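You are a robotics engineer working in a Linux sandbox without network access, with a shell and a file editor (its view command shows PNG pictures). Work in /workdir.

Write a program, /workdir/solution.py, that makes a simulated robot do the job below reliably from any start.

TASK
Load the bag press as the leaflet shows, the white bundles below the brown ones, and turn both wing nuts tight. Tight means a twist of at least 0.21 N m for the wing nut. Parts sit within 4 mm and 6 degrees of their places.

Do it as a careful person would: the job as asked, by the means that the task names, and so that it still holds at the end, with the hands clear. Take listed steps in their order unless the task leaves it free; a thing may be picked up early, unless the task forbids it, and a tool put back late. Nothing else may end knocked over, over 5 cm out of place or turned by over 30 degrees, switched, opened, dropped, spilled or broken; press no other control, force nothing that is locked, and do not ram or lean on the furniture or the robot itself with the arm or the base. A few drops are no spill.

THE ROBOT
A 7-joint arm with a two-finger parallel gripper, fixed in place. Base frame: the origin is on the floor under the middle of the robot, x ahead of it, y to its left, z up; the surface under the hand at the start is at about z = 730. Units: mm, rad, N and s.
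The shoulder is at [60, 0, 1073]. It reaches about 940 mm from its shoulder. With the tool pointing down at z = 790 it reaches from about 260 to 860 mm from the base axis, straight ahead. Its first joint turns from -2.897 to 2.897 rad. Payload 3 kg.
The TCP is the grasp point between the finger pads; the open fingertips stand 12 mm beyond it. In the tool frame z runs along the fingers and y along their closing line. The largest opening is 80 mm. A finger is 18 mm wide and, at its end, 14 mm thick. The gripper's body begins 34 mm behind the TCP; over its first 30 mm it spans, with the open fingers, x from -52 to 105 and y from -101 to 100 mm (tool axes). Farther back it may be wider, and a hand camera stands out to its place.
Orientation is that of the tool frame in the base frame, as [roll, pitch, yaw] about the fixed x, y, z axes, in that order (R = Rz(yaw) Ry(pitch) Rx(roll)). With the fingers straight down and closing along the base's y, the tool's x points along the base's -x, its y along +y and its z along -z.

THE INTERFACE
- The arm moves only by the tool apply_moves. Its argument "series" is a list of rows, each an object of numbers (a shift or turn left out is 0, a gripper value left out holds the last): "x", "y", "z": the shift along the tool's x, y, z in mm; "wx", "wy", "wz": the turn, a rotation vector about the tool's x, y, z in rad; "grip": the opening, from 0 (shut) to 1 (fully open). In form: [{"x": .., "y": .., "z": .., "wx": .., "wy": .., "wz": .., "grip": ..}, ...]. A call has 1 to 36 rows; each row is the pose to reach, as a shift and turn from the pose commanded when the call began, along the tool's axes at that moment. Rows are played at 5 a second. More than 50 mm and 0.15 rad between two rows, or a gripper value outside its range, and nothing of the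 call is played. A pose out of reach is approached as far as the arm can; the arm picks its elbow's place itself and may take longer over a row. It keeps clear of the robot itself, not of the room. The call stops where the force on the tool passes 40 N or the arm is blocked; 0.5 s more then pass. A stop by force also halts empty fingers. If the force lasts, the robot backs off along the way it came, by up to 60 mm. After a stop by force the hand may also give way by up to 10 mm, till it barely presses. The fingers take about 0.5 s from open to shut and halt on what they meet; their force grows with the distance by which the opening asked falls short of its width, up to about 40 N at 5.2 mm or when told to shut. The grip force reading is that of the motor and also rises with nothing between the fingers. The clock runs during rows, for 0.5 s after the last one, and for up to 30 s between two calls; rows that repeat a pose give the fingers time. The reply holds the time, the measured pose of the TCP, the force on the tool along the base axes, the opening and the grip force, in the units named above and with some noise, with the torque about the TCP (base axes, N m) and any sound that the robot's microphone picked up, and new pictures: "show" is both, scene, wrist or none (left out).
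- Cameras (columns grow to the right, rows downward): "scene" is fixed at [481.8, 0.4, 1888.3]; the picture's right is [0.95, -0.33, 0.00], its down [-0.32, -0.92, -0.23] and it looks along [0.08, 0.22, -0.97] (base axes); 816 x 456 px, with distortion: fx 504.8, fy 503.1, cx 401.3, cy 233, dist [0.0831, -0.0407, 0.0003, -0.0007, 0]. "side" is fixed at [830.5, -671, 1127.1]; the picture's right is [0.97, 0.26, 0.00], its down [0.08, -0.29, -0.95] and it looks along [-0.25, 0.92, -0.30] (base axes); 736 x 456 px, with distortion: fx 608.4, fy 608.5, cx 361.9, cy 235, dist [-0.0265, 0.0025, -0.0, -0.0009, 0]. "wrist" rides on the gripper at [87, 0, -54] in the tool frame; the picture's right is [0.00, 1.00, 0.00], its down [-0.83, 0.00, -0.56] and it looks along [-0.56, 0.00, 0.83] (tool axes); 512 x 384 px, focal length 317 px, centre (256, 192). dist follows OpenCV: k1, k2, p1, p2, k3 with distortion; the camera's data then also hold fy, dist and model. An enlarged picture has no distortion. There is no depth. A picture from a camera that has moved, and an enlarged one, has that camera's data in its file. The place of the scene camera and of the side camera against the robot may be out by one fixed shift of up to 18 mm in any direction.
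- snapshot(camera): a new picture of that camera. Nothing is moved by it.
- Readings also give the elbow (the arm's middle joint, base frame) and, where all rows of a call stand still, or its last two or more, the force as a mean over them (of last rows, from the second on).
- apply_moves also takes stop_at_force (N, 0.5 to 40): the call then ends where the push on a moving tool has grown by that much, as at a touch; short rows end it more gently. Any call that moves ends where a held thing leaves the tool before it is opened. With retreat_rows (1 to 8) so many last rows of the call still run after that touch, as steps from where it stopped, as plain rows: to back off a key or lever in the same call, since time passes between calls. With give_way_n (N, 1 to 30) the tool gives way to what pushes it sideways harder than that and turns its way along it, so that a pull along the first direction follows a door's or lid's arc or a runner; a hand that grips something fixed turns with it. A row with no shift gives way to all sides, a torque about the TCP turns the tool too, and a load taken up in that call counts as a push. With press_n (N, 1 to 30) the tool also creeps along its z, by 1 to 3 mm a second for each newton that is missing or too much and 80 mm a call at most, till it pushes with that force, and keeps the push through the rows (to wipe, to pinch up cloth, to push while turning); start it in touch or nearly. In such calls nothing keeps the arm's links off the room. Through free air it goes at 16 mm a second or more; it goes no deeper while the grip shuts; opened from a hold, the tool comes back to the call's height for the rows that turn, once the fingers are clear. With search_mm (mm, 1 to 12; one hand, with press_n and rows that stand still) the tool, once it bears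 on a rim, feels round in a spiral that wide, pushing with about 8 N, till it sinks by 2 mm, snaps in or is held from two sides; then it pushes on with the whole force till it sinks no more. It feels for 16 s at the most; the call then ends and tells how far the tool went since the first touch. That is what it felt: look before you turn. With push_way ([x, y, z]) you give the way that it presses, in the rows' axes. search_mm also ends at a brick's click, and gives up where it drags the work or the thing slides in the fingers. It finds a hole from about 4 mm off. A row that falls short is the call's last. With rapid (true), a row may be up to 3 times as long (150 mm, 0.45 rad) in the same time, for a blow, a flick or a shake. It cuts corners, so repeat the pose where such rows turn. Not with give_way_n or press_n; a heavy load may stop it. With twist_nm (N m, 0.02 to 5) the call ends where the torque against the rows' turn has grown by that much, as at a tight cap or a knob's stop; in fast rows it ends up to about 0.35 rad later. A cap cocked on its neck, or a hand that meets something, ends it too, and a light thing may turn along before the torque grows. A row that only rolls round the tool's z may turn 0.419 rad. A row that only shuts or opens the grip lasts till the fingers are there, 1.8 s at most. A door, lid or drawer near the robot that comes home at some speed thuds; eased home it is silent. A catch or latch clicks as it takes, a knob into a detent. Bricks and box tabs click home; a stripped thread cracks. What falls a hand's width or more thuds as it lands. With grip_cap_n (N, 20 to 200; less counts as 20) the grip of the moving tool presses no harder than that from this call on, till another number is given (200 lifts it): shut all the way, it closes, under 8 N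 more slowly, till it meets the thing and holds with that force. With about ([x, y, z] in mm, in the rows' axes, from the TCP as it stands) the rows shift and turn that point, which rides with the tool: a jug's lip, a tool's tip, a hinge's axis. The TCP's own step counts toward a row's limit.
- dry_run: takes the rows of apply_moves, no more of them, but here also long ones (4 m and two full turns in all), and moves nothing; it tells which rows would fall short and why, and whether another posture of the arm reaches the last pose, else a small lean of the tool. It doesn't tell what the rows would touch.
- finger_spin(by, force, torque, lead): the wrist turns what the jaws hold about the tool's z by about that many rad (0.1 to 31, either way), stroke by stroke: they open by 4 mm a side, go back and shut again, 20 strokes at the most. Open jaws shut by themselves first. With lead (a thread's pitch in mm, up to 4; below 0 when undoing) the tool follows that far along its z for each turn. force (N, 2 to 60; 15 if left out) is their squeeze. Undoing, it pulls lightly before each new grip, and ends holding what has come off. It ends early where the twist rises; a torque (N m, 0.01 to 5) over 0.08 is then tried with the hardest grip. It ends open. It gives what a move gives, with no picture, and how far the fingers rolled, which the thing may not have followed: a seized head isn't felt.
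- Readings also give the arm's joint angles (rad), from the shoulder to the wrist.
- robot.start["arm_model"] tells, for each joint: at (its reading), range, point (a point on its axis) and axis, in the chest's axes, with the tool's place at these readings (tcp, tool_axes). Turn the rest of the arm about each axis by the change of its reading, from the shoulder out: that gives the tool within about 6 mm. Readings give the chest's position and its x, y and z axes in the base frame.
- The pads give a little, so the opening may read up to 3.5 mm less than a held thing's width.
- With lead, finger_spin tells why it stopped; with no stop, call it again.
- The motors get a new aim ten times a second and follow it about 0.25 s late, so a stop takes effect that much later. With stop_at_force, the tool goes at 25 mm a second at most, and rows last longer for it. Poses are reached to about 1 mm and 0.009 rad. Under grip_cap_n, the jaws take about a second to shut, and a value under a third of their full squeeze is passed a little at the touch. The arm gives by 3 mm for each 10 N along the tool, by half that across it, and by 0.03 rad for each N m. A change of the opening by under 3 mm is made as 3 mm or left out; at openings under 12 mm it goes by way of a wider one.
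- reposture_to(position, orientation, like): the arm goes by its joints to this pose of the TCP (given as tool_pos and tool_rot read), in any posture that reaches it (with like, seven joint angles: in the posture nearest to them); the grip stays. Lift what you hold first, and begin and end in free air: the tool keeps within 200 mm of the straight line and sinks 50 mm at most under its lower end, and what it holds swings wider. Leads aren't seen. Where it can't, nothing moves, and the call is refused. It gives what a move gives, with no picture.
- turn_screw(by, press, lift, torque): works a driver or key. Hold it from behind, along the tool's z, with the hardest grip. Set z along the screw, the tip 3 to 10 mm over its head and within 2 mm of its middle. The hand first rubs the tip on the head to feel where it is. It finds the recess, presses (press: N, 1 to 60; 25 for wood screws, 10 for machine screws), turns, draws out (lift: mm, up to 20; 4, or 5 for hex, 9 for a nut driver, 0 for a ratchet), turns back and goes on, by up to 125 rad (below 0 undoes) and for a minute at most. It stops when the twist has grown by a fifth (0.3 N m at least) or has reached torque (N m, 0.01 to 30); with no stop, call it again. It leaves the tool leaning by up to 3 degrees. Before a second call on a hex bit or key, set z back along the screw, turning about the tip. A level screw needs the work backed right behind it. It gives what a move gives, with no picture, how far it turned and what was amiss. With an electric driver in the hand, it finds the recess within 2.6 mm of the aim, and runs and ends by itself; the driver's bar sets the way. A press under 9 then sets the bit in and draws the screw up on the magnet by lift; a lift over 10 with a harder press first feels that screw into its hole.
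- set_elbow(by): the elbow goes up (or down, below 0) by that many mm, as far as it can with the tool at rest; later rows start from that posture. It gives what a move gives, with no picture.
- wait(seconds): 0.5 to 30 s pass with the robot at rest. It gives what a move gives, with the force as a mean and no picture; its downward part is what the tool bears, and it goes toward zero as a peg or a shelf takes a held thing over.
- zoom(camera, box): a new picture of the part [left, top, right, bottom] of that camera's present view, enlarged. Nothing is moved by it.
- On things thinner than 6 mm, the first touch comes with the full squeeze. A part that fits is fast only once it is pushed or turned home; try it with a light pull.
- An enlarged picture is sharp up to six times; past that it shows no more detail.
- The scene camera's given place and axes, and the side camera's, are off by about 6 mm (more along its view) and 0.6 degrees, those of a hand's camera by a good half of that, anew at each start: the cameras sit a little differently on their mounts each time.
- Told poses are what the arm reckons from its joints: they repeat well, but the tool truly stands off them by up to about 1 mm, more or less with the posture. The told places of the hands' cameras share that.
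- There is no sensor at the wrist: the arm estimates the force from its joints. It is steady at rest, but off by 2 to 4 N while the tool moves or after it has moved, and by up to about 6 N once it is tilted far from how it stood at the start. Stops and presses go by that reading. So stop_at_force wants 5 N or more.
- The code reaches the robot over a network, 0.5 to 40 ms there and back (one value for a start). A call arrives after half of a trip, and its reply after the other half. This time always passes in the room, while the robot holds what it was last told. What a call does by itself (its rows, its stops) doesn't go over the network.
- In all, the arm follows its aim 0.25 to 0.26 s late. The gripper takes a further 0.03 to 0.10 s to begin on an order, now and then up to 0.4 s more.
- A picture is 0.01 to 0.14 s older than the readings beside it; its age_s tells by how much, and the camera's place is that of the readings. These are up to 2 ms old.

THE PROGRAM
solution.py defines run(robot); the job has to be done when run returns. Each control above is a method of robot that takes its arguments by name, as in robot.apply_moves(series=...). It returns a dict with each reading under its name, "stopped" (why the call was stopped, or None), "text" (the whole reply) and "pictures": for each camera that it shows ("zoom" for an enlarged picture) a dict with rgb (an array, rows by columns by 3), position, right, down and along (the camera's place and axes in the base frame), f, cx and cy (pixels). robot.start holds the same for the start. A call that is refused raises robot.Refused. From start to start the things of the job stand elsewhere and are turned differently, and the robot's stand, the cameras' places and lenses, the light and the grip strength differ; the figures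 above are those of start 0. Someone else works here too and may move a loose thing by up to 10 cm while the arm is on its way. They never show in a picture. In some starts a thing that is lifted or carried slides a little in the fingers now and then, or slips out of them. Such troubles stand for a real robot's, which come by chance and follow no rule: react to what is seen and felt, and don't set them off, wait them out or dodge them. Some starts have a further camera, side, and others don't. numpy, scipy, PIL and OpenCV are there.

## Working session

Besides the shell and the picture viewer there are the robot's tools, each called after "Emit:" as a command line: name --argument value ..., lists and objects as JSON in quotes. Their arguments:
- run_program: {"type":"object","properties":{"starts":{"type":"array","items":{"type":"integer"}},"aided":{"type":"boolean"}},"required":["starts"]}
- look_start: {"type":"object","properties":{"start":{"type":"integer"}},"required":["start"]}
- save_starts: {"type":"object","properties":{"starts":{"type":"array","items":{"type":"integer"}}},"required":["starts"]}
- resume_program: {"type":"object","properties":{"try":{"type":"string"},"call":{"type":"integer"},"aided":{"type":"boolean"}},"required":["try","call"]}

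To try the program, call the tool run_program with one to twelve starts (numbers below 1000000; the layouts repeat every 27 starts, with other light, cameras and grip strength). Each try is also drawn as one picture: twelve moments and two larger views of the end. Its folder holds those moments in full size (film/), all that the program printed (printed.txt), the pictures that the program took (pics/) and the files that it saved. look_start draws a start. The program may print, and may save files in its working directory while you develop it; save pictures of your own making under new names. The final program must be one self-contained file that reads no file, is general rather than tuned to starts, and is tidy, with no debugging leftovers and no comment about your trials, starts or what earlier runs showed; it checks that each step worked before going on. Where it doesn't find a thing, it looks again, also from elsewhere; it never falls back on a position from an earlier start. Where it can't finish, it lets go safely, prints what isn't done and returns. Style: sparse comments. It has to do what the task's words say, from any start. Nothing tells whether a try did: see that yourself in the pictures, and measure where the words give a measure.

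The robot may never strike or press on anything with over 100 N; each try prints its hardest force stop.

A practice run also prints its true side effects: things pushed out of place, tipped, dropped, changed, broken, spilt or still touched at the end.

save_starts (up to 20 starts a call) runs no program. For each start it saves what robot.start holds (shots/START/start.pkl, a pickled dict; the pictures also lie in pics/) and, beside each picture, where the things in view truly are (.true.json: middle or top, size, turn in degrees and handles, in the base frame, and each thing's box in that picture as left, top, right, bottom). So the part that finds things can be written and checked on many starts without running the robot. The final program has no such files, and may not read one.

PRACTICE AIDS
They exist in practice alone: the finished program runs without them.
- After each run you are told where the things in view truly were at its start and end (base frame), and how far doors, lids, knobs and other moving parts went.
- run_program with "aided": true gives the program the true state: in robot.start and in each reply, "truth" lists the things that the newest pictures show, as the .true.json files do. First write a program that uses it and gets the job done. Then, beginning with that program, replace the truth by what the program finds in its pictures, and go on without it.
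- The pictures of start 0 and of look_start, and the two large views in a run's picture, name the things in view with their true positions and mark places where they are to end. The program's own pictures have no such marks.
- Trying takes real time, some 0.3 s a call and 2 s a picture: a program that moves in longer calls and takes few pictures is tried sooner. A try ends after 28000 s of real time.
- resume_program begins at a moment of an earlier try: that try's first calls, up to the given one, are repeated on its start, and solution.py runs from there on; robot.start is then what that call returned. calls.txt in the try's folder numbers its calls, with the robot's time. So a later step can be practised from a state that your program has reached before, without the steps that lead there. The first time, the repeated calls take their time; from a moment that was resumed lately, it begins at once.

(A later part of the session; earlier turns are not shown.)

```bash
cd /workdir; cat src/i_eyes.py
```

```text
# ---------------------------------------------------------------- looking

def outline_of(kind):
    return {"washer": washer_outline, "nut": nut_outline}.get(kind, lambda eye: slab_outline(kind, eye))


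def stands(nut):
    return tilt_of(nut) < radians(25)


def lies_level(nut):
    """With both wing tips at one height."""
    return tilt_of(nut) > radians(78) and abs(nut.pose.R[2, 1]) < 0.15


class Eyes:
    def __init__(self, robot, hand):
        self.hand, self.arm, self.plan, self.room = hand, hand.arm, hand.plan, hand.room
        self.chain, self.wrist = self.arm.chain, self.plan.camera
        self.scene = Camera(robot, "scene")
        first = View(robot.start["pictures"]["scene"])
        self.middle = first.on_level(first.middle, TABLE)
        self.table_tone = None

    def park(self, other_side=False):
        """Takes the arm out of the scene camera's way."""
        middle = self.chain.azimuth(self.room.bed.p if self.room.bed else self.middle)
        side = -1 if (middle > 0) != other_side else 1
        azimuth = np.clip(middle + side * radians(82), -radians(105), radians(105))
        self.hand.fly(Pose(self.chain.polar(azimuth, 340, TABLE + 350), hand_at(azimuth + pi)), 80)

    def wanted(self):
        """How many of each slab lie about."""
        placed = [part.kind for part in self.room.press()]
        return {kind: (ORDER.count(kind) or 1) - placed.count(kind) for kind in COLOUR_OF}

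    def likely(self, view):
        """Tells things that may be parts from what only looks like one. Small ones may have bounced far."""
        room = self.room

        def test(thing):
            on_table = room.area is None or room.inside(thing.pose.p) > (-100 if thing.kind in COLOUR_OF else -250)
            in_reach = 260 < self.chain.radius(thing.pose.p) < 960
            stayed = thing.kind != "rest" or all(length(rest.pose.p - thing.pose.p) < 30 for rest in room.of("rest"))
            return on_table and in_reach and stayed and not room.hidden(middle_of(thing), view.pose.p)

        return test

    def read_scene(self, view):
        room, likely = self.room, self.likely(view)
        slabs = find_all_slabs(view, self.middle, 900, 3, self.wanted(), likely, 0.25)
        room.things = (find_leaflet(view, self.middle) or room.of("leaflet")) + slabs
        room.things += filter(likely, find_metal(view, self.middle, 900, 2, room.things + room.press()))

    def survey(self, other_side=False):
        self.park(other_side)
        view = self.scene.snapshot()
        self.read_scene(view)
        return view

    def slabs_in(self, view, middle):
        return find_all_slabs(view, middle, 330, 2, self.wanted(), self.likely(view), 0.5)

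    def wide_views(self, point, turns):
        """From about these headings, taken against the way from the robot to the point."""
        for turn in turns:
            angles = [self.chain.azimuth(point) + turn]
            for pose in islice(self.plan.viewpoints(at_height(point, TABLE + 120), angles, 90), 1):
                self.hand.fly(pose, 80)
                yield self.wrist.snapshot()

    def look_around(self, point, turn=pi):
        room = self.room
        for view in self.wide_views(point, [turn]):
            for slab in self.slabs_in(view, point):
                room.add(slab)
            metal = find_metal(view, point, 300, 1.25, room.things + room.press())
            for beam in (part for part in room.press() if part.kind == "beam"):
                on_top = find_metal(view, beam.pose.p, 150, 1.25, [], room.seat(0)[2])
                metal += [thing for thing in on_top if over(beam, thing.pose.p, 0)]
            studs = view.project([room.stud(-1), room.stud(1)])
            for thing in filter(self.likely(view), metal):
                apart = np.linalg.norm(studs - view.project(middle_of(thing)), axis=1).min() > 20
                if apart and clearance(middle_of(thing), room.of("washer", "nut")) > 8:
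                    room.add(thing)

    def get_bearings(self):
        """Finds the press and the parts, and calibrates both cameras on them."""
        room = self.room
        room.things, room.bed, room.area = [], None, None
        self.scene.base = self.wrist.base = self.wrist.mount = frame()
        for other_side in (False, True):
            scene = self.survey(other_side)
            if room.of("bed"):
                break
        else:
            raise Trouble("the press isn't to be found")
        seen = [thing for thing in room.things if thing.kind in COLOUR_OF]
        room.bed = rough = room.of("bed")[0].pose
        room.things = room.of("leaflet")
        views = self.calibrate()
        self.table_tone = views[0].table_tone()
        pairs = [(rough.p, room.bed.p)]
        for view in views:
            for slab, old in product(self.slabs_in(view, room.bed.p), seen):
                if slab.kind == old.kind and length(slab.pose.p - room.bed.p - old.pose.p + rough.p) < 20:
                    pairs.append((old.pose.p, slab.pose.p))
        self.register(scene, pairs)
        self.read_scene(self.scene.corrected(scene))
        room.mark_area(Plan(scene, room.bed.p, 1000, TABLE, 4), self.chain.shoulder)

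    def register(self, view, pairs):
        """Shifts, turns and raises the scene camera so that it sees things where they were measured."""
        seen, measured = (np.array([complex(*p[:2]) for p in side]) for side in zip(*pairs))
        a, b = seen - seen.mean(), measured - measured.mean()
        gain = (np.vdot(a, b) + 1e4) / (np.vdot(a, a) + 1e4)
        eye, R = view.told.p, yawed(np.angle(gain))
        foot = measured.mean() + gain * (complex(*eye[:2]) - seen.mean())
        self.scene.base = Pose(np.array([foot.real, foot.imag, TABLE + abs(gain) * (eye[2] - TABLE)]) - R @ eye, R)

    def along_bed(self):
        """Both headings, the handier first."""
        bed = self.room.bed
        return sorted((bed.yaw, bed.yaw + pi), key=lambda angle: self.plan.roll_to(Pose(bed.p, hand_at(angle))))

    def calibrate(self):
        """Looks at the studs from far and near, and from opposite sides; gives two wide views of the bed."""
        arm, room, wrist = self.arm, self.room, self.wrist
        wide, looks, offsets = [], [], []

        def look(end):
            view = wrist.zoom(room.stud(end), 22)
            looks.append((end, view))
            offsets.append(view.told.p - (arm.pose @ wrist.eye).p)

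        for angle in self.chain.azimuth(room.bed.p) + np.array([pi, 0]):
            self.hand.fly(Pose(at_height(room.bed.p + 80 * way(angle), TABLE + 290), hand_at(angle)), 80)
            wide.append(wrist.snapshot())
            guesses = [room.bed] + [bed.pose for bed in find_slabs(wide[-1], "bed", room.bed.p, 300, 2, 1)]
            bed, share = max((refit_slab(wide[-1], "bed", guess) for guess in guesses), key=lambda pair: pair[1])
            if share < 0.45:
                raise Trouble("the press isn't where it seemed to be")
            room.bed = frame(*bed.p[:2], TABLE, room.bed.yaw + wrap(bed.yaw - room.bed.yaw, pi))
            for end in (-1, 1):
                look(end)
        self.adjust(looks, 15)
        for angle in self.along_bed():
            for end in (-1, 1):
                tip = room.stud(end)
                self.hand.fly(Pose(tip + 60 * UP - 45 * way(angle), hand_at(angle)))
                look(end)
                arm.move(Pose(tip + 22 * UP, hand_at(angle)))
                look(end)
        wrist.base = frame(*-np.mean(offsets, axis=0))
        self.adjust(looks, 12)
        if self.adjust(looks, 3) > 1.3:
            raise Trouble("the hand's camera couldn't be calibrated")
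        return [wrist.corrected(view) for view in wide]

    def adjust(self, looks, reach):
        """Fits the bed's pose and the camera's mount to the sightings of the studs; gives the worst miss, in mm."""
        bed, wrist = self.room.bed, self.wrist
        sightings = []
        for end, view in looks:
            tip, share = fit_stud(wrist.corrected(view), self.room.stud(end), reach)
            ray = view.pose.local(tip.p)
            if share > 0.45:
                sightings.append((wrist.base @ view.told, [end * STUD_X, 0, STUD_HEIGHT], ray[:2] / ray[2]))
        if len(sightings) < 0.7 * len(looks):
            raise Trouble("the studs aren't to be seen")
        spread = np.array([30, 30, 0.7, 0.2, 4, 4, 5, 0.01, 0.01, 0.01])

        def poses(x):
            return bed.lifted_to(TABLE) @ frame(*x[:4]), frame().nudged(x[4:])

        def misses(x):
            placed, mount = poses(x)
            tips = [((told @ mount).local(placed.place(tip)), ray) for told, tip, ray in sightings]
            return np.concatenate([x / spread] + [(tip[:2] - ray * tip[2]) / 0.3 for tip, ray in tips])

        fit = least_squares(misses, np.zeros(10), x_scale=spread, loss="soft_l1", f_scale=2)
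        self.room.bed, wrist.mount = poses(fit.x)
        return 0.3 * float(np.abs(fit.fun[10:]).max())

    def over_stud(self, end, angle, radius):
        tip = self.room.stud(end)
        self.hand.fly(Pose(tip + 70 * UP - 55 * way(angle), hand_at(angle)), 80)
        return self.wrist.zoom(tip, radius)

    def stud_tip(self, end, angle):
        pose, share = fit_stud(self.over_stud(end, angle, 18), self.room.stud(end), 8)
        return pose.p if share > 0.55 else None

    def find_bed(self):
        """For when the press has been moved: looks for its topmost long part."""
        room = self.room
        part = [part for part in room.parts if part.kind in ("bed", "board", "beam")][-1]
        angle = self.along_bed()[0]
        self.hand.fly(Pose(at_height(room.bed.p + 40 * way(angle), part.pose.p[2] + TABLE + 320), hand_at(angle)), 80)
        view = self.wrist.snapshot()
        guesses = [room.bed @ part.pose @ frame(yaw=radians(turn)) for turn in range(-44, 45, 2)]
        found = search_edges(view, outline_of(part.kind), guesses, 120, 2)[:4]
        pose, share = max((fit_slab(view, part.kind, pose) for _, pose in found), key=lambda pair: pair[1])
        if share > 0.55:
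            room.bed = pose.lifted_to(room.bed.p[2])

    def find_studs(self):
        """Measures again where the press stands."""
        room = self.room
        for _ in range(2):
            angle = self.along_bed()[0]
            a, b = (self.stud_tip(end, angle) for end in (-1, 1))
            if a is not None and b is not None and abs(length(b - a) - 2 * STUD_X) < 2:
                room.bed = Pose(at_height((a + b) / 2, room.bed.p[2]), yawed(heading(b - a)))
                return
            self.find_bed()
        raise Trouble("the studs aren't to be seen")

    def find_stud(self, end):
        """The same, for work at one stud."""
        room = self.room
        for angle in self.along_bed():
            tip = self.stud_tip(end, angle)
            if tip is not None:
                room.bed = room.bed.shifted(tip - room.stud(end))
                return
            self.find_bed()
        raise Trouble("the stud isn't to be seen")

    def look_along(self, slab, skip=0):
        top = slab.pose.place([0, 0, SIZES[slab.kind][2]])
        angles = slab.pose.yaw, slab.pose.yaw + pi
        poses = list(islice(self.plan.viewpoints(top + UP, angles, SIZES[slab.kind][0] / 2 - 50), skip + 1))
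        if not poses:
            raise Trouble(f"there is no place to look at the {slab.kind} from")
        self.hand.fly(poses[-1], 80)
        return self.wrist.snapshot()

    def measure_slab(self, slab):
        """Looks till it is found where it was expected; None if it isn't there."""
        room, failures = self.room, 0
        for _ in range(4):
            room.forget(slab)
            view = self.look_along(slab, failures)
            found = self.slabs_in(view, slab.pose.p)
            for thing in found:
                room.add(thing)
            near = [thing for thing in found if thing.kind == slab.kind and length(thing.pose.p - slab.pose.p) < 150]
            if not near:
                near = self.by_edges(view, slab)
            if not near:
                failures += 1
                if failures == 2:
                    break
                continue
            expected, slab = slab.pose, min(near, key=lambda thing: length(thing.pose.p - slab.pose.p))
            if length(slab.pose.p - expected.p) < 20 and abs(wrap(slab.pose.yaw - expected.yaw, pi)) < 0.15:
                return slab
        return None

    def by_edges(self, view, slab):
        """Where a slab touches something of its own colour, only its edges tell it."""
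        pose, share = refit_slab(view, slab.kind, slab.pose)
        slab = Thing(slab.kind, pose.lifted_to(TABLE), share)
        others = self.room.of(*COLOUR_OF) + self.room.press()
        if share < (0.55 if "bundle" in slab.kind else 0.75) or overlap(slab, others):
            return []
        if not has_colour(view, slab.kind, pose, self.table_tone):
            return []
        self.room.add(slab)
        return [slab]

    def fallen_slab(self, kind, point):
        """A slab near the point that leans on other things or lies on them, if there is one. Flat ones are noted."""
        room, turns = self.room, np.radians([180, 290, 70])
        others = [thing for thing in room.things if thing.kind in COLOUR_OF and thing.kind != kind]
        others += [part for part in room.press() if part.kind in COLOUR_OF]

        def flat(slab):
            return tilt_of(slab) < radians(2.5) and abs(underside(slab) - TABLE) < 4

        views, looks = list(self.wide_views(point, turns)), 0
        for slab in find_fallen(views, kind, at_height(point, TABLE), room.top(), self.table_tone):
            if slab.score < 0.48 or looks == 3:
                break
            if overlap(slab, others) or not TABLE - 5 < underside(slab) < TABLE + STUD_HEIGHT + 5:
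                continue
            others.append(slab)
            if not flat(slab):
                looks += 1
                slab = fit_fallen(list(self.wide_views(middle_of(slab), turns)), kind, slab.pose)
            if slab.score > 0.55 and flat(slab):
                room.add(Thing(kind, frame(*slab.pose.p[:2], TABLE, slab.pose.yaw), slab.score))
            elif slab.score > 0.55:
                room.things = [old for old in room.things if old.kind != kind or not over(slab, old.pose.p, 20)]
                return slab
        return None

    def identify(self, view, place):
        """The washer or nut near that place, if there is one."""
        point, floors = middle_of(place), self.room.floors(place.pose.p)
        base = min(floors, key=lambda z: abs(z - place.pose.p[2]))
        things = [Thing("nut", *fit_nut(view, point, 25, base)), Thing("washer", *fit_washer(view, point, 25, floors))]
        things = [thing for thing in things if thing.score > 0.45 and greyness(view, thing, self.table_tone) > 0.45]
        return max(things, key=lambda thing: thing.score, default=None)

    def measure_metal(self, place):
        """Tells a washer from a nut, and measures it from two sides; None if it is neither."""
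        room, thing, views = self.room, place, []
        room.forget(place)
        for pose in self.plan.viewpoints(middle_of(place) + 15 * UP):
            if views and pose.apart(self.arm.pose)[1] < 0.5:
                continue
            self.hand.fly(pose, 80)
            views.append(self.wrist.zoom(middle_of(thing), 50))
            if len(views) == 2:
                break
            thing = self.identify(views[0], place)
            if not thing:
                return None
        if not views:
            return None
        spread = [3, 3, 3, 0.15, 0.15, 0.15 * (thing.kind == "nut")]
        if thing.kind == "nut" and stands(thing):
            # Its sides mirror the table, so its tilt can't be told; it stands flat on its hub.
            floor = min(room.floors(thing.pose.p), key=lambda z: abs(z - thing.pose.p[2]))
            thing.pose = frame(*thing.pose.place(HUB_HEIGHT * UP)[:2], floor, thing.pose.yaw)
            spread = [3, 3, 1, 0, 0, 0.15]
        thing.pose, thing.score = fit_pose(views, outline_of(thing.kind), thing.pose, spread, [4, 3, 2, 1.5, 1, 0.8])
        if thing.score < 0.44 or min(length((thing.pose.p - room.stud(end))[:2]) for end in (-1, 1)) < 6:
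            return None
        if tilt_of(thing) < radians(6):
            thing.pose = frame(*thing.pose.p, thing.pose.yaw)
        # Depth is the least certain, so the part is slid along the line of sight onto what it lies on.
        rise = min(np.array(room.floors(middle_of(thing))) - underside(thing), key=abs)
        sight = np.mean([view.pose.p for view in views], axis=0) - middle_of(thing)
        if abs(rise) < 5.5:
            thing.pose = thing.pose.shifted(sight * rise / sight[2])
        room.add(thing)
        return thing

    def check(self, thing):
        """A last look from close above, which also places a bundle's end more exactly."""
        if thing.kind in COLOUR_OF:
            pose, share = fit_slab(self.wrist.snapshot(), thing.kind, thing.pose)
        else:
            view, spread = self.wrist.zoom(middle_of(thing), 32), [1.5, 1.5, 1.5, 0.03, 0.03, 0.03]
            pose, share = fit_pose([view], outline_of(thing.kind), thing.pose, spread, [3, 2.5, 2, 1.5, 1, 0.7])
        if share < (0.55 if thing.kind in ("board", "beam") else 0.35) or length(pose.p - thing.pose.p) > 3.5:
            raise Trouble(f"the {thing.kind} isn't where it was")
        if "bundle" in thing.kind:
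            thing.pose = thing.pose @ frame(thing.pose.local(pose.p)[0])

    def in_hand(self):
        """Measures how the held thing sits in the fingers, where it may have slid or tilted."""
        held, tool = self.hand.held, self.arm.pose
        if held.kind in COLOUR_OF:
            view, spread, reaches = self.wrist.snapshot(), [0, 1, 3, 0, 0.08, 0.02], [4, 3, 2, 1.2, 0.8, 0.5]
        else:
            tilt = 0.1 if held.kind == "washer" else 0.01
            view, spread, reaches = self.wrist.zoom(tool.p, 28), [2, 2, 2, tilt, tilt, 0], [2.5, 2, 1.5, 1, 0.7, 0.5]
        slides = [frame().nudged([0, 0, z, 0, pitch, 0]) for z, pitch in ((0, 0), (3, 0), (-3, 0), (0, 0.1), (0, -0.1))]
        fits = [fit_pose([view], outline_of(held.kind), tool @ slide @ held.pose, spread, reaches) for slide in slides]
        pose, share = max(fits, key=lambda pair: pair[1] - 0.04 * (pair is not fits[0]))
        if share > (0.48 if held.kind == "nut" else 0.75):
            held.pose = tool.inverse() @ pose
        return share

    def top_slab(self, kind):
        """The best fit of a new slab of this kind on the stack, rated by its short edges."""
        expected = self.room.bed @ frame(z=self.room.top())
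        view = self.look_along(Thing(kind, expected))
        guesses = [expected @ frame(yaw=radians(turn)) for turn in range(-30, 31, 2)]
        _, pose = search_edges(view, outline_of(kind), guesses, 30, 1.2)[0]
        pose, _ = fit_pose([view], outline_of(kind), pose, [4, 4, 1, 0, 0, 0.03], [3, 2, 1.5, 1.2])

        def cross_edges(eye):
            points, tangents = slab_outline(kind, eye)
            across = np.abs(tangents[:, 0]) < 1
            return points[across], tangents[across]

        _, share = fit_pose([view], cross_edges, pose, [0.1, 0, 0, 0, 0, 0], [1.2])
        return Thing(kind, pose, share)

    def washer_on(self, end):
        seat = self.room.seat(end)
        view = self.over_stud(end, self.along_bed()[0], 36)
        pose, share = fit_washer(view, seat, 6, [seat[2]])
        return share > 0.5 and length(pose.p - seat) < 4

    def nut_on(self, end):
        """The nut on a stud, if there is one."""
        room = self.room
        tip = room.stud(end)
        view = self.over_stud(end, self.chain.azimuth(tip) + pi + 1.5, 40)
        guesses = [frame(*tip - depth * UP, radians(turn)) for depth in (3, 7, 11) for turn in range(0, 180, 6)]
        nut = Thing("nut", *best_fit(view, nut_outline, guesses, 8, 0.5, [2, 2, 3, 0, 0, 0.1], 5))
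        if nut.score < 0.4 or greyness(view, nut, self.table_tone) < 0.45:
            return None
        sight = view.pose.p - nut.pose.p
        nut.pose = nut.pose.shifted(sight * (tip[2] - 9 - nut.pose.p[2]) / sight[2])
        room.bed = room.bed.shifted(at_height(nut.pose.p - tip, 0))
        return nut
```

```bash
cd /workdir; cat src/j_job.py; cat dev/trace.py; cat dev/lg; cat dev/runlog.py; cat dev/build.sh; cat dev/ed.py
```

```text
# ---------------------------------------------------------------- the job

TWIST = 0.8
LEAD = 1.5
ATTEMPTS = 12


class Job:
    """lost is where the hand last missed or lost a part; fall is a slab that fell and hasn't been seen to."""

    def __init__(self, robot):
        self.arm, self.room = Arm(robot), Room()
        self.chain = self.arm.chain
        self.plan = Planner(self.arm, HandCamera(self.arm), self.room)
        self.hand = Hand(self.arm, self.plan, self.room)
        self.eyes = Eyes(robot, self.hand)
        self.lost = self.fall = None

    def steps(self):
        """Each has a name, an action and a test of its outcome."""
        yield "finding the press", self.eyes.get_bearings, None
        for number, kind in enumerate(ORDER, 1):
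            yield f"layer {number} ({kind})", self.lay_slab, partial(self.stacked, number)
        for number, end in enumerate((-1, 1), 1):
            yield f"washer {number}", partial(self.put_washer, end), partial(self.eyes.washer_on, end)
        for number, end in enumerate((-1, 1), 1):
            yield f"wing nut {number}", partial(self.put_nut, end), partial(self.eyes.nut_on, end)
        yield "tightening the wing nuts", self.tighten, None

    def attempt(self, action, test):
        self.lost, reason, tries = None, "it didn't pass its check", 0
        for snag in self.room.of("snag"):
            self.room.forget(snag)
        while tries < ATTEMPTS:
            try:
                action()
                self.lost = None
                if not test:
                    return
            except Trouble as trouble:
                reason = trouble
                tries += 4 * isinstance(trouble, Missing)
                self.recover()
            with suppress(Trouble):
                if test and test():
                    return
            tries += 1
        raise Trouble(reason)

    def recover(self):
        """Ends with the hand empty and up; what it held goes back where it was taken."""
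        arm, hand = self.arm, self.hand
        with suppress(Trouble):
            if hand.held and hand.holds():
                hand.set_down(hand.grasp.tool)
        self.lost = at_height(arm.pose.p, TABLE)
        if hand.held and hand.held.kind in COLOUR_OF:
            self.fall = Thing(hand.held.kind, arm.pose @ hand.held.pose)
        if hand.held and hand.holds():
            arm.lower(TABLE + 16, 7)
            hand.release()
        hand.held = None
        with suppress(Trouble):
            hand.rise()
        arm.grip(80)

    def search_points(self):
        azimuth = self.chain.azimuth(self.room.bed.p)
        points = [self.chain.polar(azimuth + radians(turn), radius, TABLE)
                  for turn, radius in product(range(-54, 55, 27), (400, 620))]
        return [point for point in points if self.room.inside(point) > -120]

    def searches(self, kind, near):
        """Ever wider ways to look for a part."""
        eyes, bed = self.eyes, self.room.bed.p
        if near is not None:
            eyes.look_around(near)
        yield
        yield eyes.survey()
        if kind in COLOUR_OF and near is not None:
            yield self.clear_fallen(kind, near)
        for point in self.search_points():
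            yield eyes.look_around(point)
        for turn in (0, pi / 2, -pi / 2):
            yield eyes.look_around(bed, turn)
        yield eyes.survey(other_side=True)
        if kind in COLOUR_OF:
            for point in [bed] + self.search_points():
                yield self.clear_fallen(kind, point)

    def find_slab(self, kind):
        """One that fell comes first, since it may be in the way."""
        def order(slab):
            if self.lost is not None:
                return 0, length(slab.pose.p - self.lost)
            return not self.plan.slab_grasp(slab, slab), self.chain.radius(slab.pose.p)

        for _ in self.searches(kind, self.lost):
            for place in sorted(self.room.of(kind), key=order):
                slab = self.eyes.measure_slab(place)
                if slab:
                    return slab
        raise Missing(f"no {kind} is to be found")

    def find_metal(self, kind, grasp_for):
        room, tried = self.room, []
        rests = room.of("rest")

        def odds(thing):
            on_rest = any(over(rest, thing.pose.p, 5) for rest in rests)
            off_table = max(0, -room.inside(thing.pose.p))
            fallen = self.lost is not None and length(thing.pose.p - self.lost) < 130 and thing.score > 0.22
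            return (fallen, thing.kind == kind, off_table < 100, on_rest == (kind == "washer"),
                    thing.score - off_table / 200)

        near = rests[0].pose.p if self.lost is None and kind == "washer" and rests and not room.of(kind) else self.lost
        for _ in self.searches(kind, near):
            for place in sorted(room.of(kind, "metal"), key=odds, reverse=True):
                if sum(length((place.pose.p - point)[:2]) < 20 for point in tried) < 2:
                    tried.append(place.pose.p)
                    thing = self.eyes.measure_metal(place)
                    if thing and thing.kind == kind and grasp_for(thing):
                        return thing
        raise Missing(f"no {kind} is to be found within reach")

    def pick(self, thing, grasp):
        if not grasp:
            raise Trouble(f"there is no room to get at the {thing.kind}")
        self.hand.hover(grasp, 42 if thing.kind in COLOUR_OF else 32)
        self.eyes.check(thing)
        self.hand.take(thing, grasp)

    def move_slab(self, slab, grasp):
        """Lays it flat in a handy place."""
        hand, plan = self.hand, self.plan
        self.pick(slab, grasp)
        hand.rise(CARRY + 0.7 * SIZES[slab.kind][0] * abs(slab.pose.R[2, 0]))
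        return hand.set_down(plan.setting_down(hand.held, grasp.pitch, 70, lambda laid: plan.slab_grasp(laid, None, 3)))

    def clear_fallen(self, kind, point):
        """Gets a slab off what it has fallen on, if there is one near the point."""
        for _ in range(5):
            slab = self.eyes.fallen_slab(kind, point)
            if not slab:
                return
            self.room.things.append(slab)
            try:
                grasp = self.plan.awkward_grasp(slab, slab, lifts=(0, 4))
                if grasp:
                    self.lost = self.move_slab(slab, grasp).pose.p
                    return
                tool, shift = self.plan.pull_down(slab)
                self.hand.pull_down(tool, shift)
                point = self.lost = at_height(slab.pose.p + shift, TABLE)
            finally:
                self.room.forget(slab)
        raise Trouble(f"the fallen {kind} can't be laid flat")

    def pick_slab(self, kind):
        """One that is hard to get at is first slid or moved to a handier place."""
        hand, plan = self.hand, self.plan
        slab = self.find_slab(kind)
        for _ in range(8):
            grasp = plan.slab_grasp(slab, slab)
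            if grasp:
                return self.pick(slab, grasp)
            slide = plan.drag(slab)
            if slide:
                hand.drag(slab, *slide)
            else:
                slab = self.move_slab(slab, plan.awkward_grasp(slab, slab))
            slab = self.eyes.measure_slab(slab) or self.find_slab(kind)
        raise Trouble(f"the {kind} can't be brought into reach")

    def hold_over(self, targets, gap):
        """Brings the held thing over the handiest target, gap above the studs; gives the tool's pose at the target."""
        held = self.hand.held
        targets = [target for target in targets if self.plan.reaches(target @ held.pose.inverse())]
        if not targets:
            raise Trouble("the press is out of reach")
        target = min(targets, key=lambda target: self.plan.roll_to(target @ held.pose.inverse()))
        self.hand.fly(target @ held.pose.inverse())
        if "bundle" not in held.kind:
            self.eyes.in_hand()
        tool = target @ held.pose.inverse()
        self.arm.settle(tool.shifted((self.room.stud(1)[2] + gap - target.p[2]) * UP))
        return tool

    def put_down(self, z, margin):
        self.arm.lower(z, 8)
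        self.hand.check_hold()
        if self.arm.pose.p[2] > z + margin:
            raise Trouble(f"the {self.hand.held.kind} doesn't go down")
        self.arm.ease_off()
        self.hand.release()
        self.hand.rise()

    def after_fall(self):
        """The slab may have landed on other things, and may have shifted the bundle on top of the stack."""
        room = self.room
        self.clear_fallen(self.fall.kind, at_height(self.fall.pose.p, TABLE))
        if "bundle" in room.parts[-1].kind:
            self.fall = Thing(room.parts.pop().kind, room.bed)
            if not self.slab_laid():
                raise Trouble(f"the {self.fall.kind} has been shifted")
        self.fall = None

    def lay_slab(self):
        room = self.room
        if self.fall:
            self.after_fall()
        kind = ORDER[room.layers()]
        askew = [slab for slab in room.of(kind) if over(room.press()[0], slab.pose.p, 0) and slab.pose.p[2] > TABLE + 5]
        if askew:
            room.forget(askew[0])
            self.pick(askew[0], self.plan.slab_grasp(askew[0], None))
        else:
            self.pick_slab(kind)
        tool = self.hold_over([room.bed @ frame(z=room.top(), yaw=end) for end in (0, pi)], 4)
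        self.put_down(tool.p[2] - 2, 7 if "bundle" in kind else 5)

    def stacked(self, number):
        return self.slab_laid() and self.room.layers() == number

    def slab_laid(self):
        """Whether the next layer is in its place; if so, it counts as part of the press from now on."""
        room = self.room
        kind = ORDER[room.layers()]
        self.eyes.find_studs()
        slab = self.eyes.top_slab(kind)
        if slab.score < (0.38 if self.lost is None else 0.5):
            return False
        pose = room.bed.inverse() @ slab.pose
        if length(pose.p[:2]) > (2.4 if "bundle" in kind else 3.5) or abs(wrap(pose.yaw, pi)) > radians(2.5):
            room.add(Thing(kind, slab.pose.lifted_to(room.seat(0)[2] + 1)))
            return False
        room.things = [thing for thing in room.things if not over(slab, thing.pose.p, 0)]
        room.parts.append(Thing(kind, frame(z=room.top())))
        return True

    def put_washer(self, end):
        self.eyes.find_stud(end)
        washer = self.find_metal("washer", self.plan.washer_grasp)
        self.pick(washer, self.plan.washer_grasp(washer))
        tool = self.hold_over([Pose(self.room.seat(end), yawed(radians(turn))) for turn in range(0, 360, 15)], 3)
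        self.put_down(tool.p[2] + 1, 4)

    def raise_nut(self, nut, grasp):
        """Tips a nut up as far as the hand can; one that leans on its wings is only laid flat."""
        hand = self.hand
        self.pick(nut, grasp)
        turn = tilt_of(nut) - radians(88) if tilt_of(nut) > radians(100) else radians(75)
        pitch = np.clip(grasp.pitch - np.sign(grasp.pitch) * turn, radians(-28), radians(45))
        return hand.set_down(self.plan.setting_down(hand.held, pitch, 64, self.plan.suits_nut))

    def stand_nut(self):
        """Gets a nut upright on the table, by way of a handier place where need be."""
        hand, plan = self.hand, self.plan
        nut = self.find_metal("nut", plan.loose_grasp)
        for _ in range(8):
            if stands(nut) and (grasp := plan.standing_grasp(nut)):
                return nut, grasp
            if lies_level(nut) and (grasp := plan.raising_grasp(nut, nut)):
                nut = self.raise_nut(nut, grasp)
            else:
                grasp = plan.loose_grasp(nut)
                self.pick(nut, grasp)
                nut = hand.set_down(plan.setting_down(hand.held, grasp.pitch, 64, plan.suits_nut))
            self.lost = nut.pose.p
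            nut = self.eyes.measure_metal(nut)
            if not nut or nut.kind != "nut":
                nut = self.find_metal("nut", plan.loose_grasp)
        raise Trouble("the nut won't stand")

    def start_nut(self, end):
        arm, hand, room = self.arm, self.hand, self.room
        self.eyes.find_stud(end)
        self.pick(*self.stand_nut())
        tip = room.stud(end)
        wound_back = hand_at(self.chain.azimuth(tip) + pi + 3.1)
        tool = self.hold_over([Pose(tip, yawed(heading(wound_back @ hand.held.pose.R[:, 0])))], 3)
        arm.lower(tool.p[2] - 4, 7)
        hand.check_hold()
        arm.roll(4.9, 0, 0.25, press_n=6)
        threaded = arm.pose
        arm.play([threaded.shifted(pull * UP) for pull in (1, 2, 3, 4, 4)])
        if arm.pose.p[2] > threaded.p[2] + 1.4:
            raise Trouble("the nut doesn't take on the thread")
        arm.move(threaded.shifted(UP))
        room.parts.append(Thing("metal", room.bed.inverse() @ Pose(tip + 3 * UP, room.bed.R)))
        hand.release()
        hand.rise()

    def put_nut(self, end):
        if not self.eyes.nut_on(end):
            self.start_nut(end)
        self.screw(end, 5, 0.4)

    def grip_hub(self):
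        """Tries a little higher where the fingertips close on the washer."""
        arm = self.arm
        for _ in range(3):
            if 15 < arm.grip(0, grip_cap_n=200) < 24:
                return
            arm.grip(62)
            arm.move(arm.aim.shifted(2 * UP))
        raise Trouble("the grip missed the nut's hub")

    def screw(self, end, strokes, step):
        """Turns a nut by its hub, half a turn a stroke; tells whether it stood firm against the twist."""
        arm, chain = self.arm, self.chain
        nut = self.eyes.nut_on(end)
        if not nut:
            self.eyes.find_bed()
            raise Trouble("the nut isn't on its stud")
        grip = at_height(nut.pose.p, self.room.seat(end)[2] + SIZES["washer"][2] + 14.5)
        tools = [Pose(grip, hand_at(nut.pose.yaw + side * pi / 2)) for side in (-1, 1)]
        tool = min(tools, key=lambda tool: (chain.solve(tool, 0.15) is None, chain.roll_of(tool)))
        self.hand.fly(tool, 62)
        arm.settle(tool.shifted(28 * UP))
        if not arm.lower(grip[2], 8) and arm.pose.p[2] > grip[2] + 3:
            raise Trouble("the hand met something over the nut")
        for left in reversed(range(strokes)):
            self.grip_hub()
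            start = arm.joints[6]
            angle = min(pi, chain.high[6] - 0.2 - start)
            sink = LEAD * angle / (2 * pi)
            free = arm.roll(angle, sink, step, twist_nm=TWIST)
            rolled = arm.joints[6] - start
            arm.grip(62)
            if not free or not left:
                break
            arm.roll(-pi, -sink, 0.41)
        self.hand.rise()
        # The fingers may slide on the hub till they bear on the wings, so only a look tells if the nut turned.
        after = not free and rolled < 1.2 and self.eyes.nut_on(end)
        return bool(after) and abs(wrap(after.pose.yaw - nut.pose.yaw, pi)) < radians(4)

    def tighten(self):
        """By turns, till both nuts stand firm one after the other."""
        before = False
        for end in (-1, 1) * 14:
            firm = self.screw(end, 1, 0.15)
            if firm and before:
                return
            before = firm
        raise Trouble("the nuts don't get tight")


def run(robot):
    job = Job(robot)
    steps = list(job.steps())
    for done, (name, action, test) in enumerate(steps):
        try:
            job.attempt(action, test)
        except (Trouble, robot.Refused) as trouble:
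            print(f"Stopped at {name}: {trouble}. Not done: {', '.join(step[0] for step in steps[done:])}.")
            break
    with suppress(Trouble, robot.Refused):
        job.recover()
        job.eyes.park()


# ======== dev trace
import traceback as _tb, time as _time, pickle as _pickle
_LOG=open('log.txt','w'); _D=[0]; _N=[0]; _P=[0]; _JOB=[None]; _TRUTH=[None]
def _f(x):
    if isinstance(x,Pose):
        e=Rotation.from_matrix(x.R)
        if x.R[2,2]<-.5: s='h%.1f/%.1f'%(math.degrees(x.yaw),math.degrees(math.asin(x.R[2,0])))
        else: s='%.1f/%.1f/%.1f'%tuple(e.as_euler('ZYX',degrees=True))
        return '<%.1f %.1f %.1f %s>'%(*x.p,s)
    if isinstance(x,Thing): return '%s%s%.2f'%(x.kind,_f(x.pose),x.score)
    if isinstance(x,Grasp): return 'G%s%d'%(_f(x.tool),x.opening)
    if isinstance(x,np.ndarray): return str(np.round(x,1).tolist()) if x.size<8 else 'arr'
    if isinstance(x,(list,tuple)): return '['+' '.join(_f(y) for y in x[:4])+(' +%d'%(len(x)-4) if len(x)>4 else '')+']'
    if isinstance(x,(float,np.floating)): return '%.2f'%x
    if isinstance(x,(str,int,bool,np.bool_)) or x is None: return str(x)
    return '.'
def say(*a): _LOG.write('  '*_D[0]+' '.join(x if isinstance(x,str) else _f(x) for x in a)+'\n'); _LOG.flush()
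def _wrap(owner,name,deep=True,after=None):
    fn=getattr(owner,name) if owner else globals()[name]
    def w(*a,**k):
        b=a[1:] if owner else a
        if deep: say('>',name,*b,'#%d'%_N[0]); _D[0]+=1
        try: r=fn(*a,**k)
        except Trouble as e:
            if deep: _D[0]-=1
            if not getattr(e,'said',0): say('!!',name,str(e)); e.said=1
            raise
        if deep: _D[0]-=1
        if not deep: say('=',name,*b,'->',r,*(after(a[0]) if after else ()))
        elif r is not None or after: say('<',name,r,*(after(a[0]) if after else ()))
        return r
    if owner: setattr(owner,name,w)
    else: globals()[name]=w
for _n in 'lay_slab slab_laid after_fall clear_fallen move_slab put_washer put_nut start_nut raise_nut stand_nut screw tighten recover pick hold_over'.split():
    if hasattr(Job,_n): _wrap(Job,_n)
for _n in 'take set_down drag pull_down'.split(): _wrap(Hand,_n)
for _n in 'get_bearings measure_slab measure_metal check fallen_slab'.split(): _wrap(Eyes,_n)
for _n in 'top_slab nut_on slabs_in washer_on identify stud_tip'.split(): _wrap(Eyes,_n,False)
_wrap(Eyes,'adjust',False,lambda s:(s.room.bed,s.wrist.mount,s.wrist.base))
_wrap(Eyes,'register',False,lambda s:(s.scene.base,))
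_wrap(Eyes,'look_around',False,lambda s:tuple(s.room.of('metal')))
_ff=find_fallen
def find_fallen(*a):
    r=_ff(*a); d=[]
    for t in r:
        if all(length(t.pose.p-o.pose.p)>15 for o in d): d.append(t)
    say('. find_fallen',*d[:4])
    if _TRUTH[0]: say('. truth',*['%s yaw %s tilt %s'%(t['centre'],t['yaw'],t['tilt']) for t in _TRUTH[0].values() if _NAME.get(t['name'])==a[1]])
    return r
_ih=Eyes.in_hand
def _ih2(s):
    a=s.hand.held.pose; r=_ih(s); say('= in_hand',s.hand.held.kind,s.hand.held.pose.p-a.p,np.degrees(turn_between(a.R,s.hand.held.pose.R)),r); return r
Eyes.in_hand=_ih2
def _after(name,who,show):
    fn=globals()[name]
    def w(*a):
        import sys
        r=fn(*a)
        if sys._getframe(1).f_code.co_name in who: say('.',name,show(r))
        return r
    globals()[name]=w
_after('fit_stud',['stud_tip'],lambda r:r[1]); _after('fit_washer',['washer_on','identify'],lambda r:r); _after('fit_nut',['identify'],lambda r:r); _after('best_fit',['nut_on'],lambda r:r); _after('greyness',['nut_on','<listcomp>','identify'],lambda r:r)
_pl=Arm.play
def _pl2(s,*a,**k):
    import sys
    r=_pl(s,*a,**k)
    if sys._getframe(1).f_code.co_name=='start_nut': say('= pull',*_st(s))
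    return r
Arm.play=_pl2
_wrap(Eyes,'find_bed',False,lambda s:(s.room.bed,))
_wrap(Eyes,'find_studs',False,lambda s:(s.room.bed,))
_wrap(Eyes,'read_scene',False,lambda s:tuple(s.room.things))
_st=lambda s:(s.pose,'F',np.array(s.reply['force']),'T',s.reply['ft_torque'][2],'op',s.opening,str(s.reply['stopped'] or '')[15:45])
for _n in 'lower roll grip'.split(): _wrap(Arm,_n,False,_st)
_wrap(Arm,'settle',False,lambda s:(s.pose,))
_wrap(Planner,'drag',False)
_fp=fit_pose
def fit_pose(views,outline,guess,spread,reaches):
    r=_fp(views,outline,guess,spread,reaches)
    import sys
    if sys._getframe(1).f_code.co_name=='check' or sys._getframe(2).f_code.co_name=='check': say('fit',guess.inverse()@r[0],r[1])
    return r
_NAME={'press bed':'bed','white bag bundle':'white bundle','brown bag bundle':'brown bundle','press board':'board','press beam':'beam','wing nut':'nut'}
class _Robot:
    def __init__(s,r): s._r=r; s.start=r.start; s.Refused=r.Refused
    def __getattr__(s,n):
        fn=getattr(s._r,n)
        def w(**k):
            o=fn(**k); _N[0]+=1
            if n in('snapshot','zoom'):
                say('pic #%d %s'%(_N[0],k['camera']))
                j=_JOB[0]; T=o.get('truth')
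                if T: _TRUTH[0]={i:t for i,t in enumerate(T)}
                import sys
                if T and sys._getframe(3).f_code.co_name=='nut_on':
                    m=j.arm.pose.p
                    say('  truth stud',*[np.array(min((t for t in T if t['name']==x),key=lambda t:length(np.array(t['centre'])-m),default={'centre':[0]})['centre']) for x in('wing nut','washer')])
                if T and j and j.hand.held:
                    mine=j.arm.pose@j.hand.held.pose; m=middle_of(Thing(j.hand.held.kind,mine))
                    t=min(T,key=lambda t:length(np.array(t['centre'])-m)); say('  truth held',t['name'],(np.array(t['centre'])-m)@j.arm.pose.R,wrap(t['yaw']-math.degrees(mine.yaw),180),t['tilt'])
            if n=='reposture_to': say('reposture #%d'%_N[0])
            if o.get('stopped') and not(k.get('stop_at_force') or k.get('twist_nm')): say('STOP #%d'%_N[0],str(o['stopped']))
            for key in set(o)-set(s.start)-{'truth','mean force','stops so far','stops so far 1',*[x for x in o if x.startswith(('stopped','stops so'))],"joints allow a turn about the tool's z of"}:
                if n=='apply_moves': say('key',key,str(o[key])[:80])
            return o
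        return w
_init=Job.__init__
def _i(s,r): _init(s,r); _JOB[0]=s
Job.__init__=_i
_run=run
def run(robot):
    t=_time.process_time()
    try: _run(_Robot(robot))
    except Exception: say(_tb.format_exc()); print(_tb.format_exc()[-600:])
    say('END calls',_N[0],'cpu',_time.process_time()-t,'time',_JOB[0].arm.reply['time_s'])
    print('calls',_N[0],'troubles:',' | '.join(l.strip()[3:].replace('stopped in row','row').split(';')[0][:60] for l in open('log.txt') if l.strip().startswith('!!'))[:500])
    if 'truth' in robot.start:
        T=robot.snapshot(camera='scene')['truth']; b=[t for t in T if t['name']=='press bed']
        if b:
            B=Pose(at_height(b[0]['centre'],0),yawed(radians(b[0]['yaw'])))
            say('FINAL',' '.join('%s(%.0f,%.0f,%.0f,%.0f)'%(_NAME.get(t['name'],t['name'])[:3],*B.local(t['centre']),wrap(t['yaw']-b[0]['yaw'],180)*(t['size'][0]>100)) for t in sorted(T,key=lambda t:t['centre'][2]) if t['name'] not in('press bed','washer rest','leaflet')))
_dr=Planner.drag
def _dr2(s,slab):
    r=_dr(s,slab)
    if r is None:
        say('room',*s.room.things)
        _pickle.dump(([(t.kind,t.pose.p,t.pose.R,t.score) for t in s.room.things],s.room.area,s.room.bed.p,s.room.bed.R,len(s.room.parts)),open('room%d.pkl'%_N[0],'wb'))
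    return r
Planner.drag=_dr2
#!/bin/bash
# lg RUN_START [pattern]
f=$(ls -d /workdir/runs/$1*/log.txt | head -1)
grep -v -e '^ *pic #' -e 'key joints' -e 'key mean' -e 'key stops so' -e 'reposture #' $f | sed 's/^ *//; s/ -> None//; s#/0.0/0.0>#>#g' | grep -E "${2:-.}" | cut -c1-${3:-170}
exec(open('/workdir/dev/data.py').read()); exec(src('a','b','c','d','e','f'))
import re
from PIL import Image
np.set_printoptions(precision=2,suppress=True,linewidth=200)
def P(s):
    a=s.split(); return Pose(np.array(a[:3],float),Rotation.from_euler('ZYX',[float(x) for x in a[3].split('/')],degrees=True).as_matrix())
class Run:
    def __init__(s,name):
        s.dir=glob.glob(f'runs/{name}')[0]; s.lines=[l.strip() for l in open(s.dir+'/log.txt')]
        a=[l for l in s.lines if l.startswith('= adjust')][-1]; s.bed,s.mount,s.base=[P(x) for x in re.findall(r'<([^>]*)>',a.split('->')[1])]
        s.files=dict(zip([int(l.split()[1][1:]) for l in s.lines if l.startswith('pic #')],sorted((f for f in glob.glob(s.dir+'/pics/*.png') if '/000_' not in f),key=lambda f:int(f.split('/')[-1].split('_')[0]))))
        r=[l for l in s.lines if l.startswith('= register')]
        s.scene=P(re.findall(r'<([^>]*)>',r[-1].split('->')[1])[0]) if r else frame()
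    def view(s,n):
        f=s.files[n]; pic=json.load(open(f[:-3]+'json')); pic['rgb']=np.array(Image.open(f).convert('RGB'))
        v=View(pic); v.raw=pic['rgb']; v.pose=s.scene@v.told if 'scene' in f else s.base@v.told@s.mount
        return v
    def pic_before(s,i):
        while not s.lines[i].startswith('pic #'): i-=1
        return int(s.lines[i].split()[1][1:])
    def table(s):
        return s.view([int(l.split()[1][1:]) for l in s.lines if l.startswith('pic #') and 'wrist' in l][1]).table_tone()
def draw(v,pose,outline,s=1,im=None):
    if im is None: im=cv2.resize(v.raw,None,fx=s,fy=s,interpolation=cv2.INTER_CUBIC)
    for u in v.project(pose.place(outline(pose.local(v.pose.p))[0])): cv2.circle(im,tuple(int(c) for c in np.round((u+.5)*s-.5)),1,(255,0,255),-1)
    return im
def sheet(ims,cols,out='tmp/m1.png',scale=1):
    ims=[cv2.resize(i,None,fx=scale,fy=scale,interpolation=cv2.INTER_AREA) for i in ims]; ims+=[ims[0]*0]*(-len(ims)%cols)
    Image.fromarray(np.vstack([np.hstack(ims[i:i+cols]) for i in range(0,len(ims),cols)])).save(out)
#!/bin/bash
cd /workdir
cat src/?_*.py > solution.py
[ "$1" = final ] || cat dev/trace.py $1 >> solution.py
python3 -m py_compile solution.py && (python3 -m pyflakes solution.py 2>/dev/null; wc -l solution.py)
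import glob
def path(n): return glob.glob(f'/workdir/src/{n}_*.py')[0]
def sub(n, old, new):
    s=open(path(n)).read(); assert s.count(old)==1,(n,old,s.count(old)); open(path(n),'w').write(s.replace(old,new))
def between(n, a, b, new):
    s=open(path(n)).read(); assert s.count(a)==1,(n,a,s.count(a)); i=s.index(a); j=s.index(b,i) if b else len(s); open(path(n),'w').write(s[:i]+new+s[j:])
```

```bash
cd /workdir; dev/lg 041_start1001 | grep -n -E '!!|put_nut' | head -30; dev/lg 041_start1001 | awk '/start_nut/{f=1} f' | head -90
```

```text
97:!! hold_over stopped in row 5: the held thing left the tool; the commanded pose is now the measured one
312:> put_nut -1 #414
389:> put_nut 1 #504
432:!! hold_over stopped in row 8: the held thing left the tool; the commanded pose is now the measured one
437:> put_nut 1 #554
545:!! stand_nut no nut is to be found within reach
550:> put_nut 1 #652
696:!! stand_nut no nut is to be found within reach
701:> put_nut 1 #786
854:!! stand_nut no nut is to be found within reach
> start_nut -1 #418
. fit_stud 0.86
= stud_tip -1 5.53 -> [538.0, 393.6, 872.1]
> stand_nut #420
> measure_metal metal<158.4 752.0 730.0 0.0>0.51 #420
. fit_nut [<166.6 752.2 737.3 165.6/87.7/4.3> 0.74]
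. fit_washer [<146.2 750.2 730.0 0.0/-0.0/-0.0> 0.18]
. greyness 1.00
= identify . metal<158.4 752.0 730.0 0.0>0.51 -> nut<166.6 752.2 737.3 165.6/87.7/4.3>0.74
< measure_metal nut<166.6 751.2 739.0 -133.7/87.7/65.6>0.74
> raise_nut nut<166.6 751.2 739.0 -133.7/87.7/65.6>0.74 G<148.7 757.5 746.5 h-19.3/30.0>62 #425
> pick nut<166.6 751.2 739.0 -133.7/87.7/65.6>0.74 G<148.7 757.5 746.5 h-19.3/30.0>62 #425
= settle <148.7 757.5 778.5 h-19.3/30.0> <148.4 757.9 777.7 h-19.3/30.0>
> check nut<166.6 751.2 739.0 -133.7/87.7/65.6>0.74 #432
fit <0.6 0.2 -0.4 -0.3/0.7/-0.1> 0.78
> take nut<166.6 751.2 739.0 -133.7/87.7/65.6>0.74 G<148.7 757.5 746.5 h-19.3/30.0>62 #433
= lower 746.49 8 -> True <148.8 757.5 746.3 h-19.3/30.0> F [-0.9, -0.3, 0.5] T 0.12 op 61.70 
= grip 0 -> 49.30 <148.8 757.5 746.2 h-19.3/30.0> F [-1.0, -0.4, 0.6] T 0.13 op 49.30 
> set_down <151.3 694.0 754.5 h-30.0/-28.0> #435
= lower 754.49 7 16 -> True <152.1 694.1 754.7 h-30.2/-28.0> F [-0.6, -1.5, 0.4] T -0.09 op 49.30 
= grip 63.30 -> 63.20 <151.7 693.2 755.0 h-30.2/-27.9> F [-0.1, -1.8, -1.1] T -0.13 op 63.20 
< set_down nut<155.1 691.3 735.1 151.9/31.1/0.9>1.00
< raise_nut nut<155.1 691.3 735.1 151.9/31.1/0.9>1.00
> measure_metal nut<155.1 691.3 735.1 151.9/31.1/0.9>1.00 #443
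. fit_nut [<157.6 688.4 731.2 150.2/1.0/1.2> 0.51]
. fit_washer [<158.3 692.0 730.0 -0.0/0.0/-0.0> 0.24]
. greyness 0.83
= identify . nut<155.1 691.3 735.1 151.9/31.1/0.9>1.00 -> nut<157.6 688.4 731.2 150.2/1.0/1.2>0.51
< measure_metal nut<157.6 689.1 730.0 149.7>0.55
< stand_nut [nut<157.6 689.1 730.0 149.7>0.55 G<157.6 689.1 749.0 h-30.3/0.0>62]
> pick nut<157.6 689.1 730.0 149.7>0.55 G<157.6 689.1 749.0 h-30.3/0.0>62 #449
= settle <157.6 689.1 781.0 h-30.3/0.0> <157.9 689.1 780.8 h-30.4/0.0>
> check nut<157.6 689.1 730.0 149.7>0.55 #451
fit <-1.2 -0.4 0.0 -0.1/0.4/0.2> 0.50
> take nut<157.6 689.1 730.0 149.7>0.55 G<157.6 689.1 749.0 h-30.3/0.0>62 #452
= lower 749.00 8 -> True <158.1 689.5 748.5 h-30.4/0.0> F [1.0, -0.8, 0.1] T 0.09 op 62.10 
= grip 0 -> 49.50 <158.1 689.5 748.5 h-30.4/0.0> F [1.1, -0.6, 0.2] T 0.09 op 49.50 
> hold_over [<538.0 393.6 872.1 -142.7>] 3 #454
= in_hand nut [1.2, 0.0, 0.1] [0.0, -0.0, 0.0] 0.51
= settle <537.1 393.0 893.7 h37.1/0.0> <537.3 391.9 894.0 h37.0/-0.3>
< hold_over <537.1 393.0 890.7 h37.1/0.0>
= lower 886.68 7 -> True <538.1 393.2 887.3 h37.0/-0.2> F [2.8, 2.4, -1.0] T 0.02 op 49.50 
= roll 4.90 0 0.25 -> True <538.2 393.3 885.6 h116.4/0.2> F [0.9, 1.9, 5.9] T 0.18 op 49.30 
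= pull <538.2 393.3 885.6 h116.4/0.2> F [3.5, 3.9, -2.7] T 0.17 op 49.30 
= grip 63.30 -> 63.20 <538.2 393.3 885.6 h116.4/0.2> F [0.0, -0.5, -0.4] T 0.14 op 63.20 
> screw -1 5 0.40 #468
. best_fit [<538.7 392.3 870.6 116.4> 0.51]
. greyness 1.00
= nut_on -1 -> nut<537.6 393.7 863.1 116.4>0.51
= settle <537.6 393.7 906.6 h26.4/0.0> <536.9 394.2 907.2 h26.4/-0.2>
= lower 878.56 8 -> True <537.0 394.3 878.6 h26.4/-0.2> F [2.1, -1.4, -0.2] T 0.01 op 62.10 
= grip 0 -> 17.90 <537.6 393.2 878.5 h26.3/-0.2> F [2.8, -3.6, -0.6] T 0.00 op 17.90 
= roll 3.14 0.75 0.40 -> True <538.6 393.6 878.1 h-153.7/-0.2> F [6.3, 0.5, -0.7] T 0.06 op 17.90 
= grip 62 -> 62.10 <538.5 393.6 878.1 h-153.5/-0.1> F [0.5, -0.1, -0.8] T 0.04 op 62.10 
= roll -3.14 -0.75 0.41 -> True <537.7 394.1 878.9 h27.0/-0.0> F [-0.2, -2.4, -2.1] T -0.06 op 62.10 
= grip 0 -> 17.70 <538.0 393.6 878.9 h26.4/0.0> F [2.1, -3.1, -1.6] T -0.02 op 17.70 
= roll 3.14 0.75 0.40 -> True <538.3 393.7 878.1 h-153.9/0.0> F [3.5, -3.0, -0.5] T -0.06 op 17.70 
= grip 62 -> 61.90 <537.5 394.2 878.0 h-153.6/0.1> F [0.9, -1.0, -1.6] T -0.06 op 61.90 
= roll -3.14 -0.75 0.41 -> True <537.1 394.1 878.7 h26.7/0.0> F [0.6, -0.1, -2.3] T -0.14 op 61.90 
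= grip 0 -> 17.70 <537.7 393.3 878.6 h26.6/0.0> F [2.3, -2.6, -2.9] T -0.11 op 17.70 
= roll 3.14 0.75 0.40 -> True <538.4 393.7 878.1 h-154.1/0.0> F [5.8, 0.6, -0.5] T -0.09 op 17.70 
= grip 62 -> 61.70 <538.4 393.7 878.1 h-154.3/0.0> F [-0.4, -0.4, -0.1] T -0.10 op 61.70 
= roll -3.14 -0.75 0.41 -> True <537.5 394.3 878.8 h26.9/0.1> F [0.7, -1.1, 0.5] T -0.04 op 61.70 
= grip 0 -> 17.70 <537.9 393.7 879.2 h26.5/0.1> F [1.8, -2.5, -0.2] T -0.06 op 17.70 
= roll 3.14 0.75 0.40 -> True <538.3 393.7 878.5 h-153.6/0.0> F [3.3, -2.4, -2.4] T -0.04 op 17.70 
= grip 62 -> 61.90 <537.5 394.5 878.3 h-153.7/-0.0> F [0.9, -1.6, -1.4] T -0.08 op 61.90 
= roll -3.14 -0.75 0.41 -> True <537.4 394.3 878.3 h26.4/0.0> F [1.0, -0.6, 0.4] T -0.02 op 61.90 
= grip 0 -> 17.70 <537.8 393.5 878.6 h26.3/0.0> F [2.7, -2.2, 0.3] T -0.05 op 17.70 
= roll 3.14 0.75 0.40 -> True <538.5 393.8 877.7 h-153.9/0.0> F [4.7, 0.5, -1.1] T -0.01 op 17.70 
= grip 62 -> 62.20 <538.5 393.8 877.7 h-154.1/0.0> F [-0.6, -1.3, -1.2] T 0.01 op 62.20 
< screw False
. best_fit [<539.0 392.6 868.1 115.4> 0.53]
. greyness 1.00
= nut_on -1 -> nut<538.3 393.5 863.1 115.4>0.53
> put_nut 1 #504
. best_fit [<385.0 543.5 863.2 69.8> 0.26]
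= nut_on 1
> start_nut 1 #507
. fit_stud 0.93
= stud_tip 1 5.53 -> [380.2, 541.2, 872.1]
> stand_nut #509
> measure_metal metal<414.7 770.7 730.0 0.0>0.49 #509
. fit_nut [<424.4 774.7 737.9 -107.7/87.7/47.0> 0.61]
. fit_washer [<416.0 750.5 730.0 -0.0/-0.0/0.0> 0.17]
. greyness 0.75
= identify . metal<414.7 770.7 730.0 0.0>0.49 -> nut<424.4 774.7 737.9 -107.7/87.7/47.0>0.61
< measure_metal nut<424.1 774.8 739.0 -57.4/87.8/95.9>0.69
> raise_nut nut<424.1 774.8 739.0 -57.4/87.8/95.9>0.69 G<407.1 766.3 746.6 h26.7/35.0>62 #515
> pick nut<424.1 774.8 739.0 -57.4/87.8/95.9>0.69 G<407.1 766.3 746.6 h26.7/35.0>62 #515
= settle <407.1 766.3 778.6 h26.7/35.0> <407.3 766.6 778.0 h26.6/35.1>
```

```bash
cd /workdir; ls runs/041_start1001 runs/041_start1001/film; ls runs | tail -30; nproc
```

```text
runs/041_start1001:
calls.txt
film
film.png
log.txt
pics
printed.txt
solution.py

runs/041_start1001/film:
00_0s.png
01_37s.png
02_107s.png
03_154s.png
04_258s.png
05_360s.png
06_560s.png
07_776s.png
08_915s.png
09_1031s.png
10_1221s.png
11_1356s.png
037_start66
037_start67
037_start68
038_start47
039_start47
039_start61
039_start62
039_start63
039_start64
039_start65
039_start66
039_start67
040_start47
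040_start61
040_start62
040_start63
040_start65
040_start66
041_start1000
041_start1001
041_start1002
041_start1003
041_start1004
041_start1005
041_start1006
041_start1007
041_start1008
041_start1009
041_start1010
041_start1011
2
```

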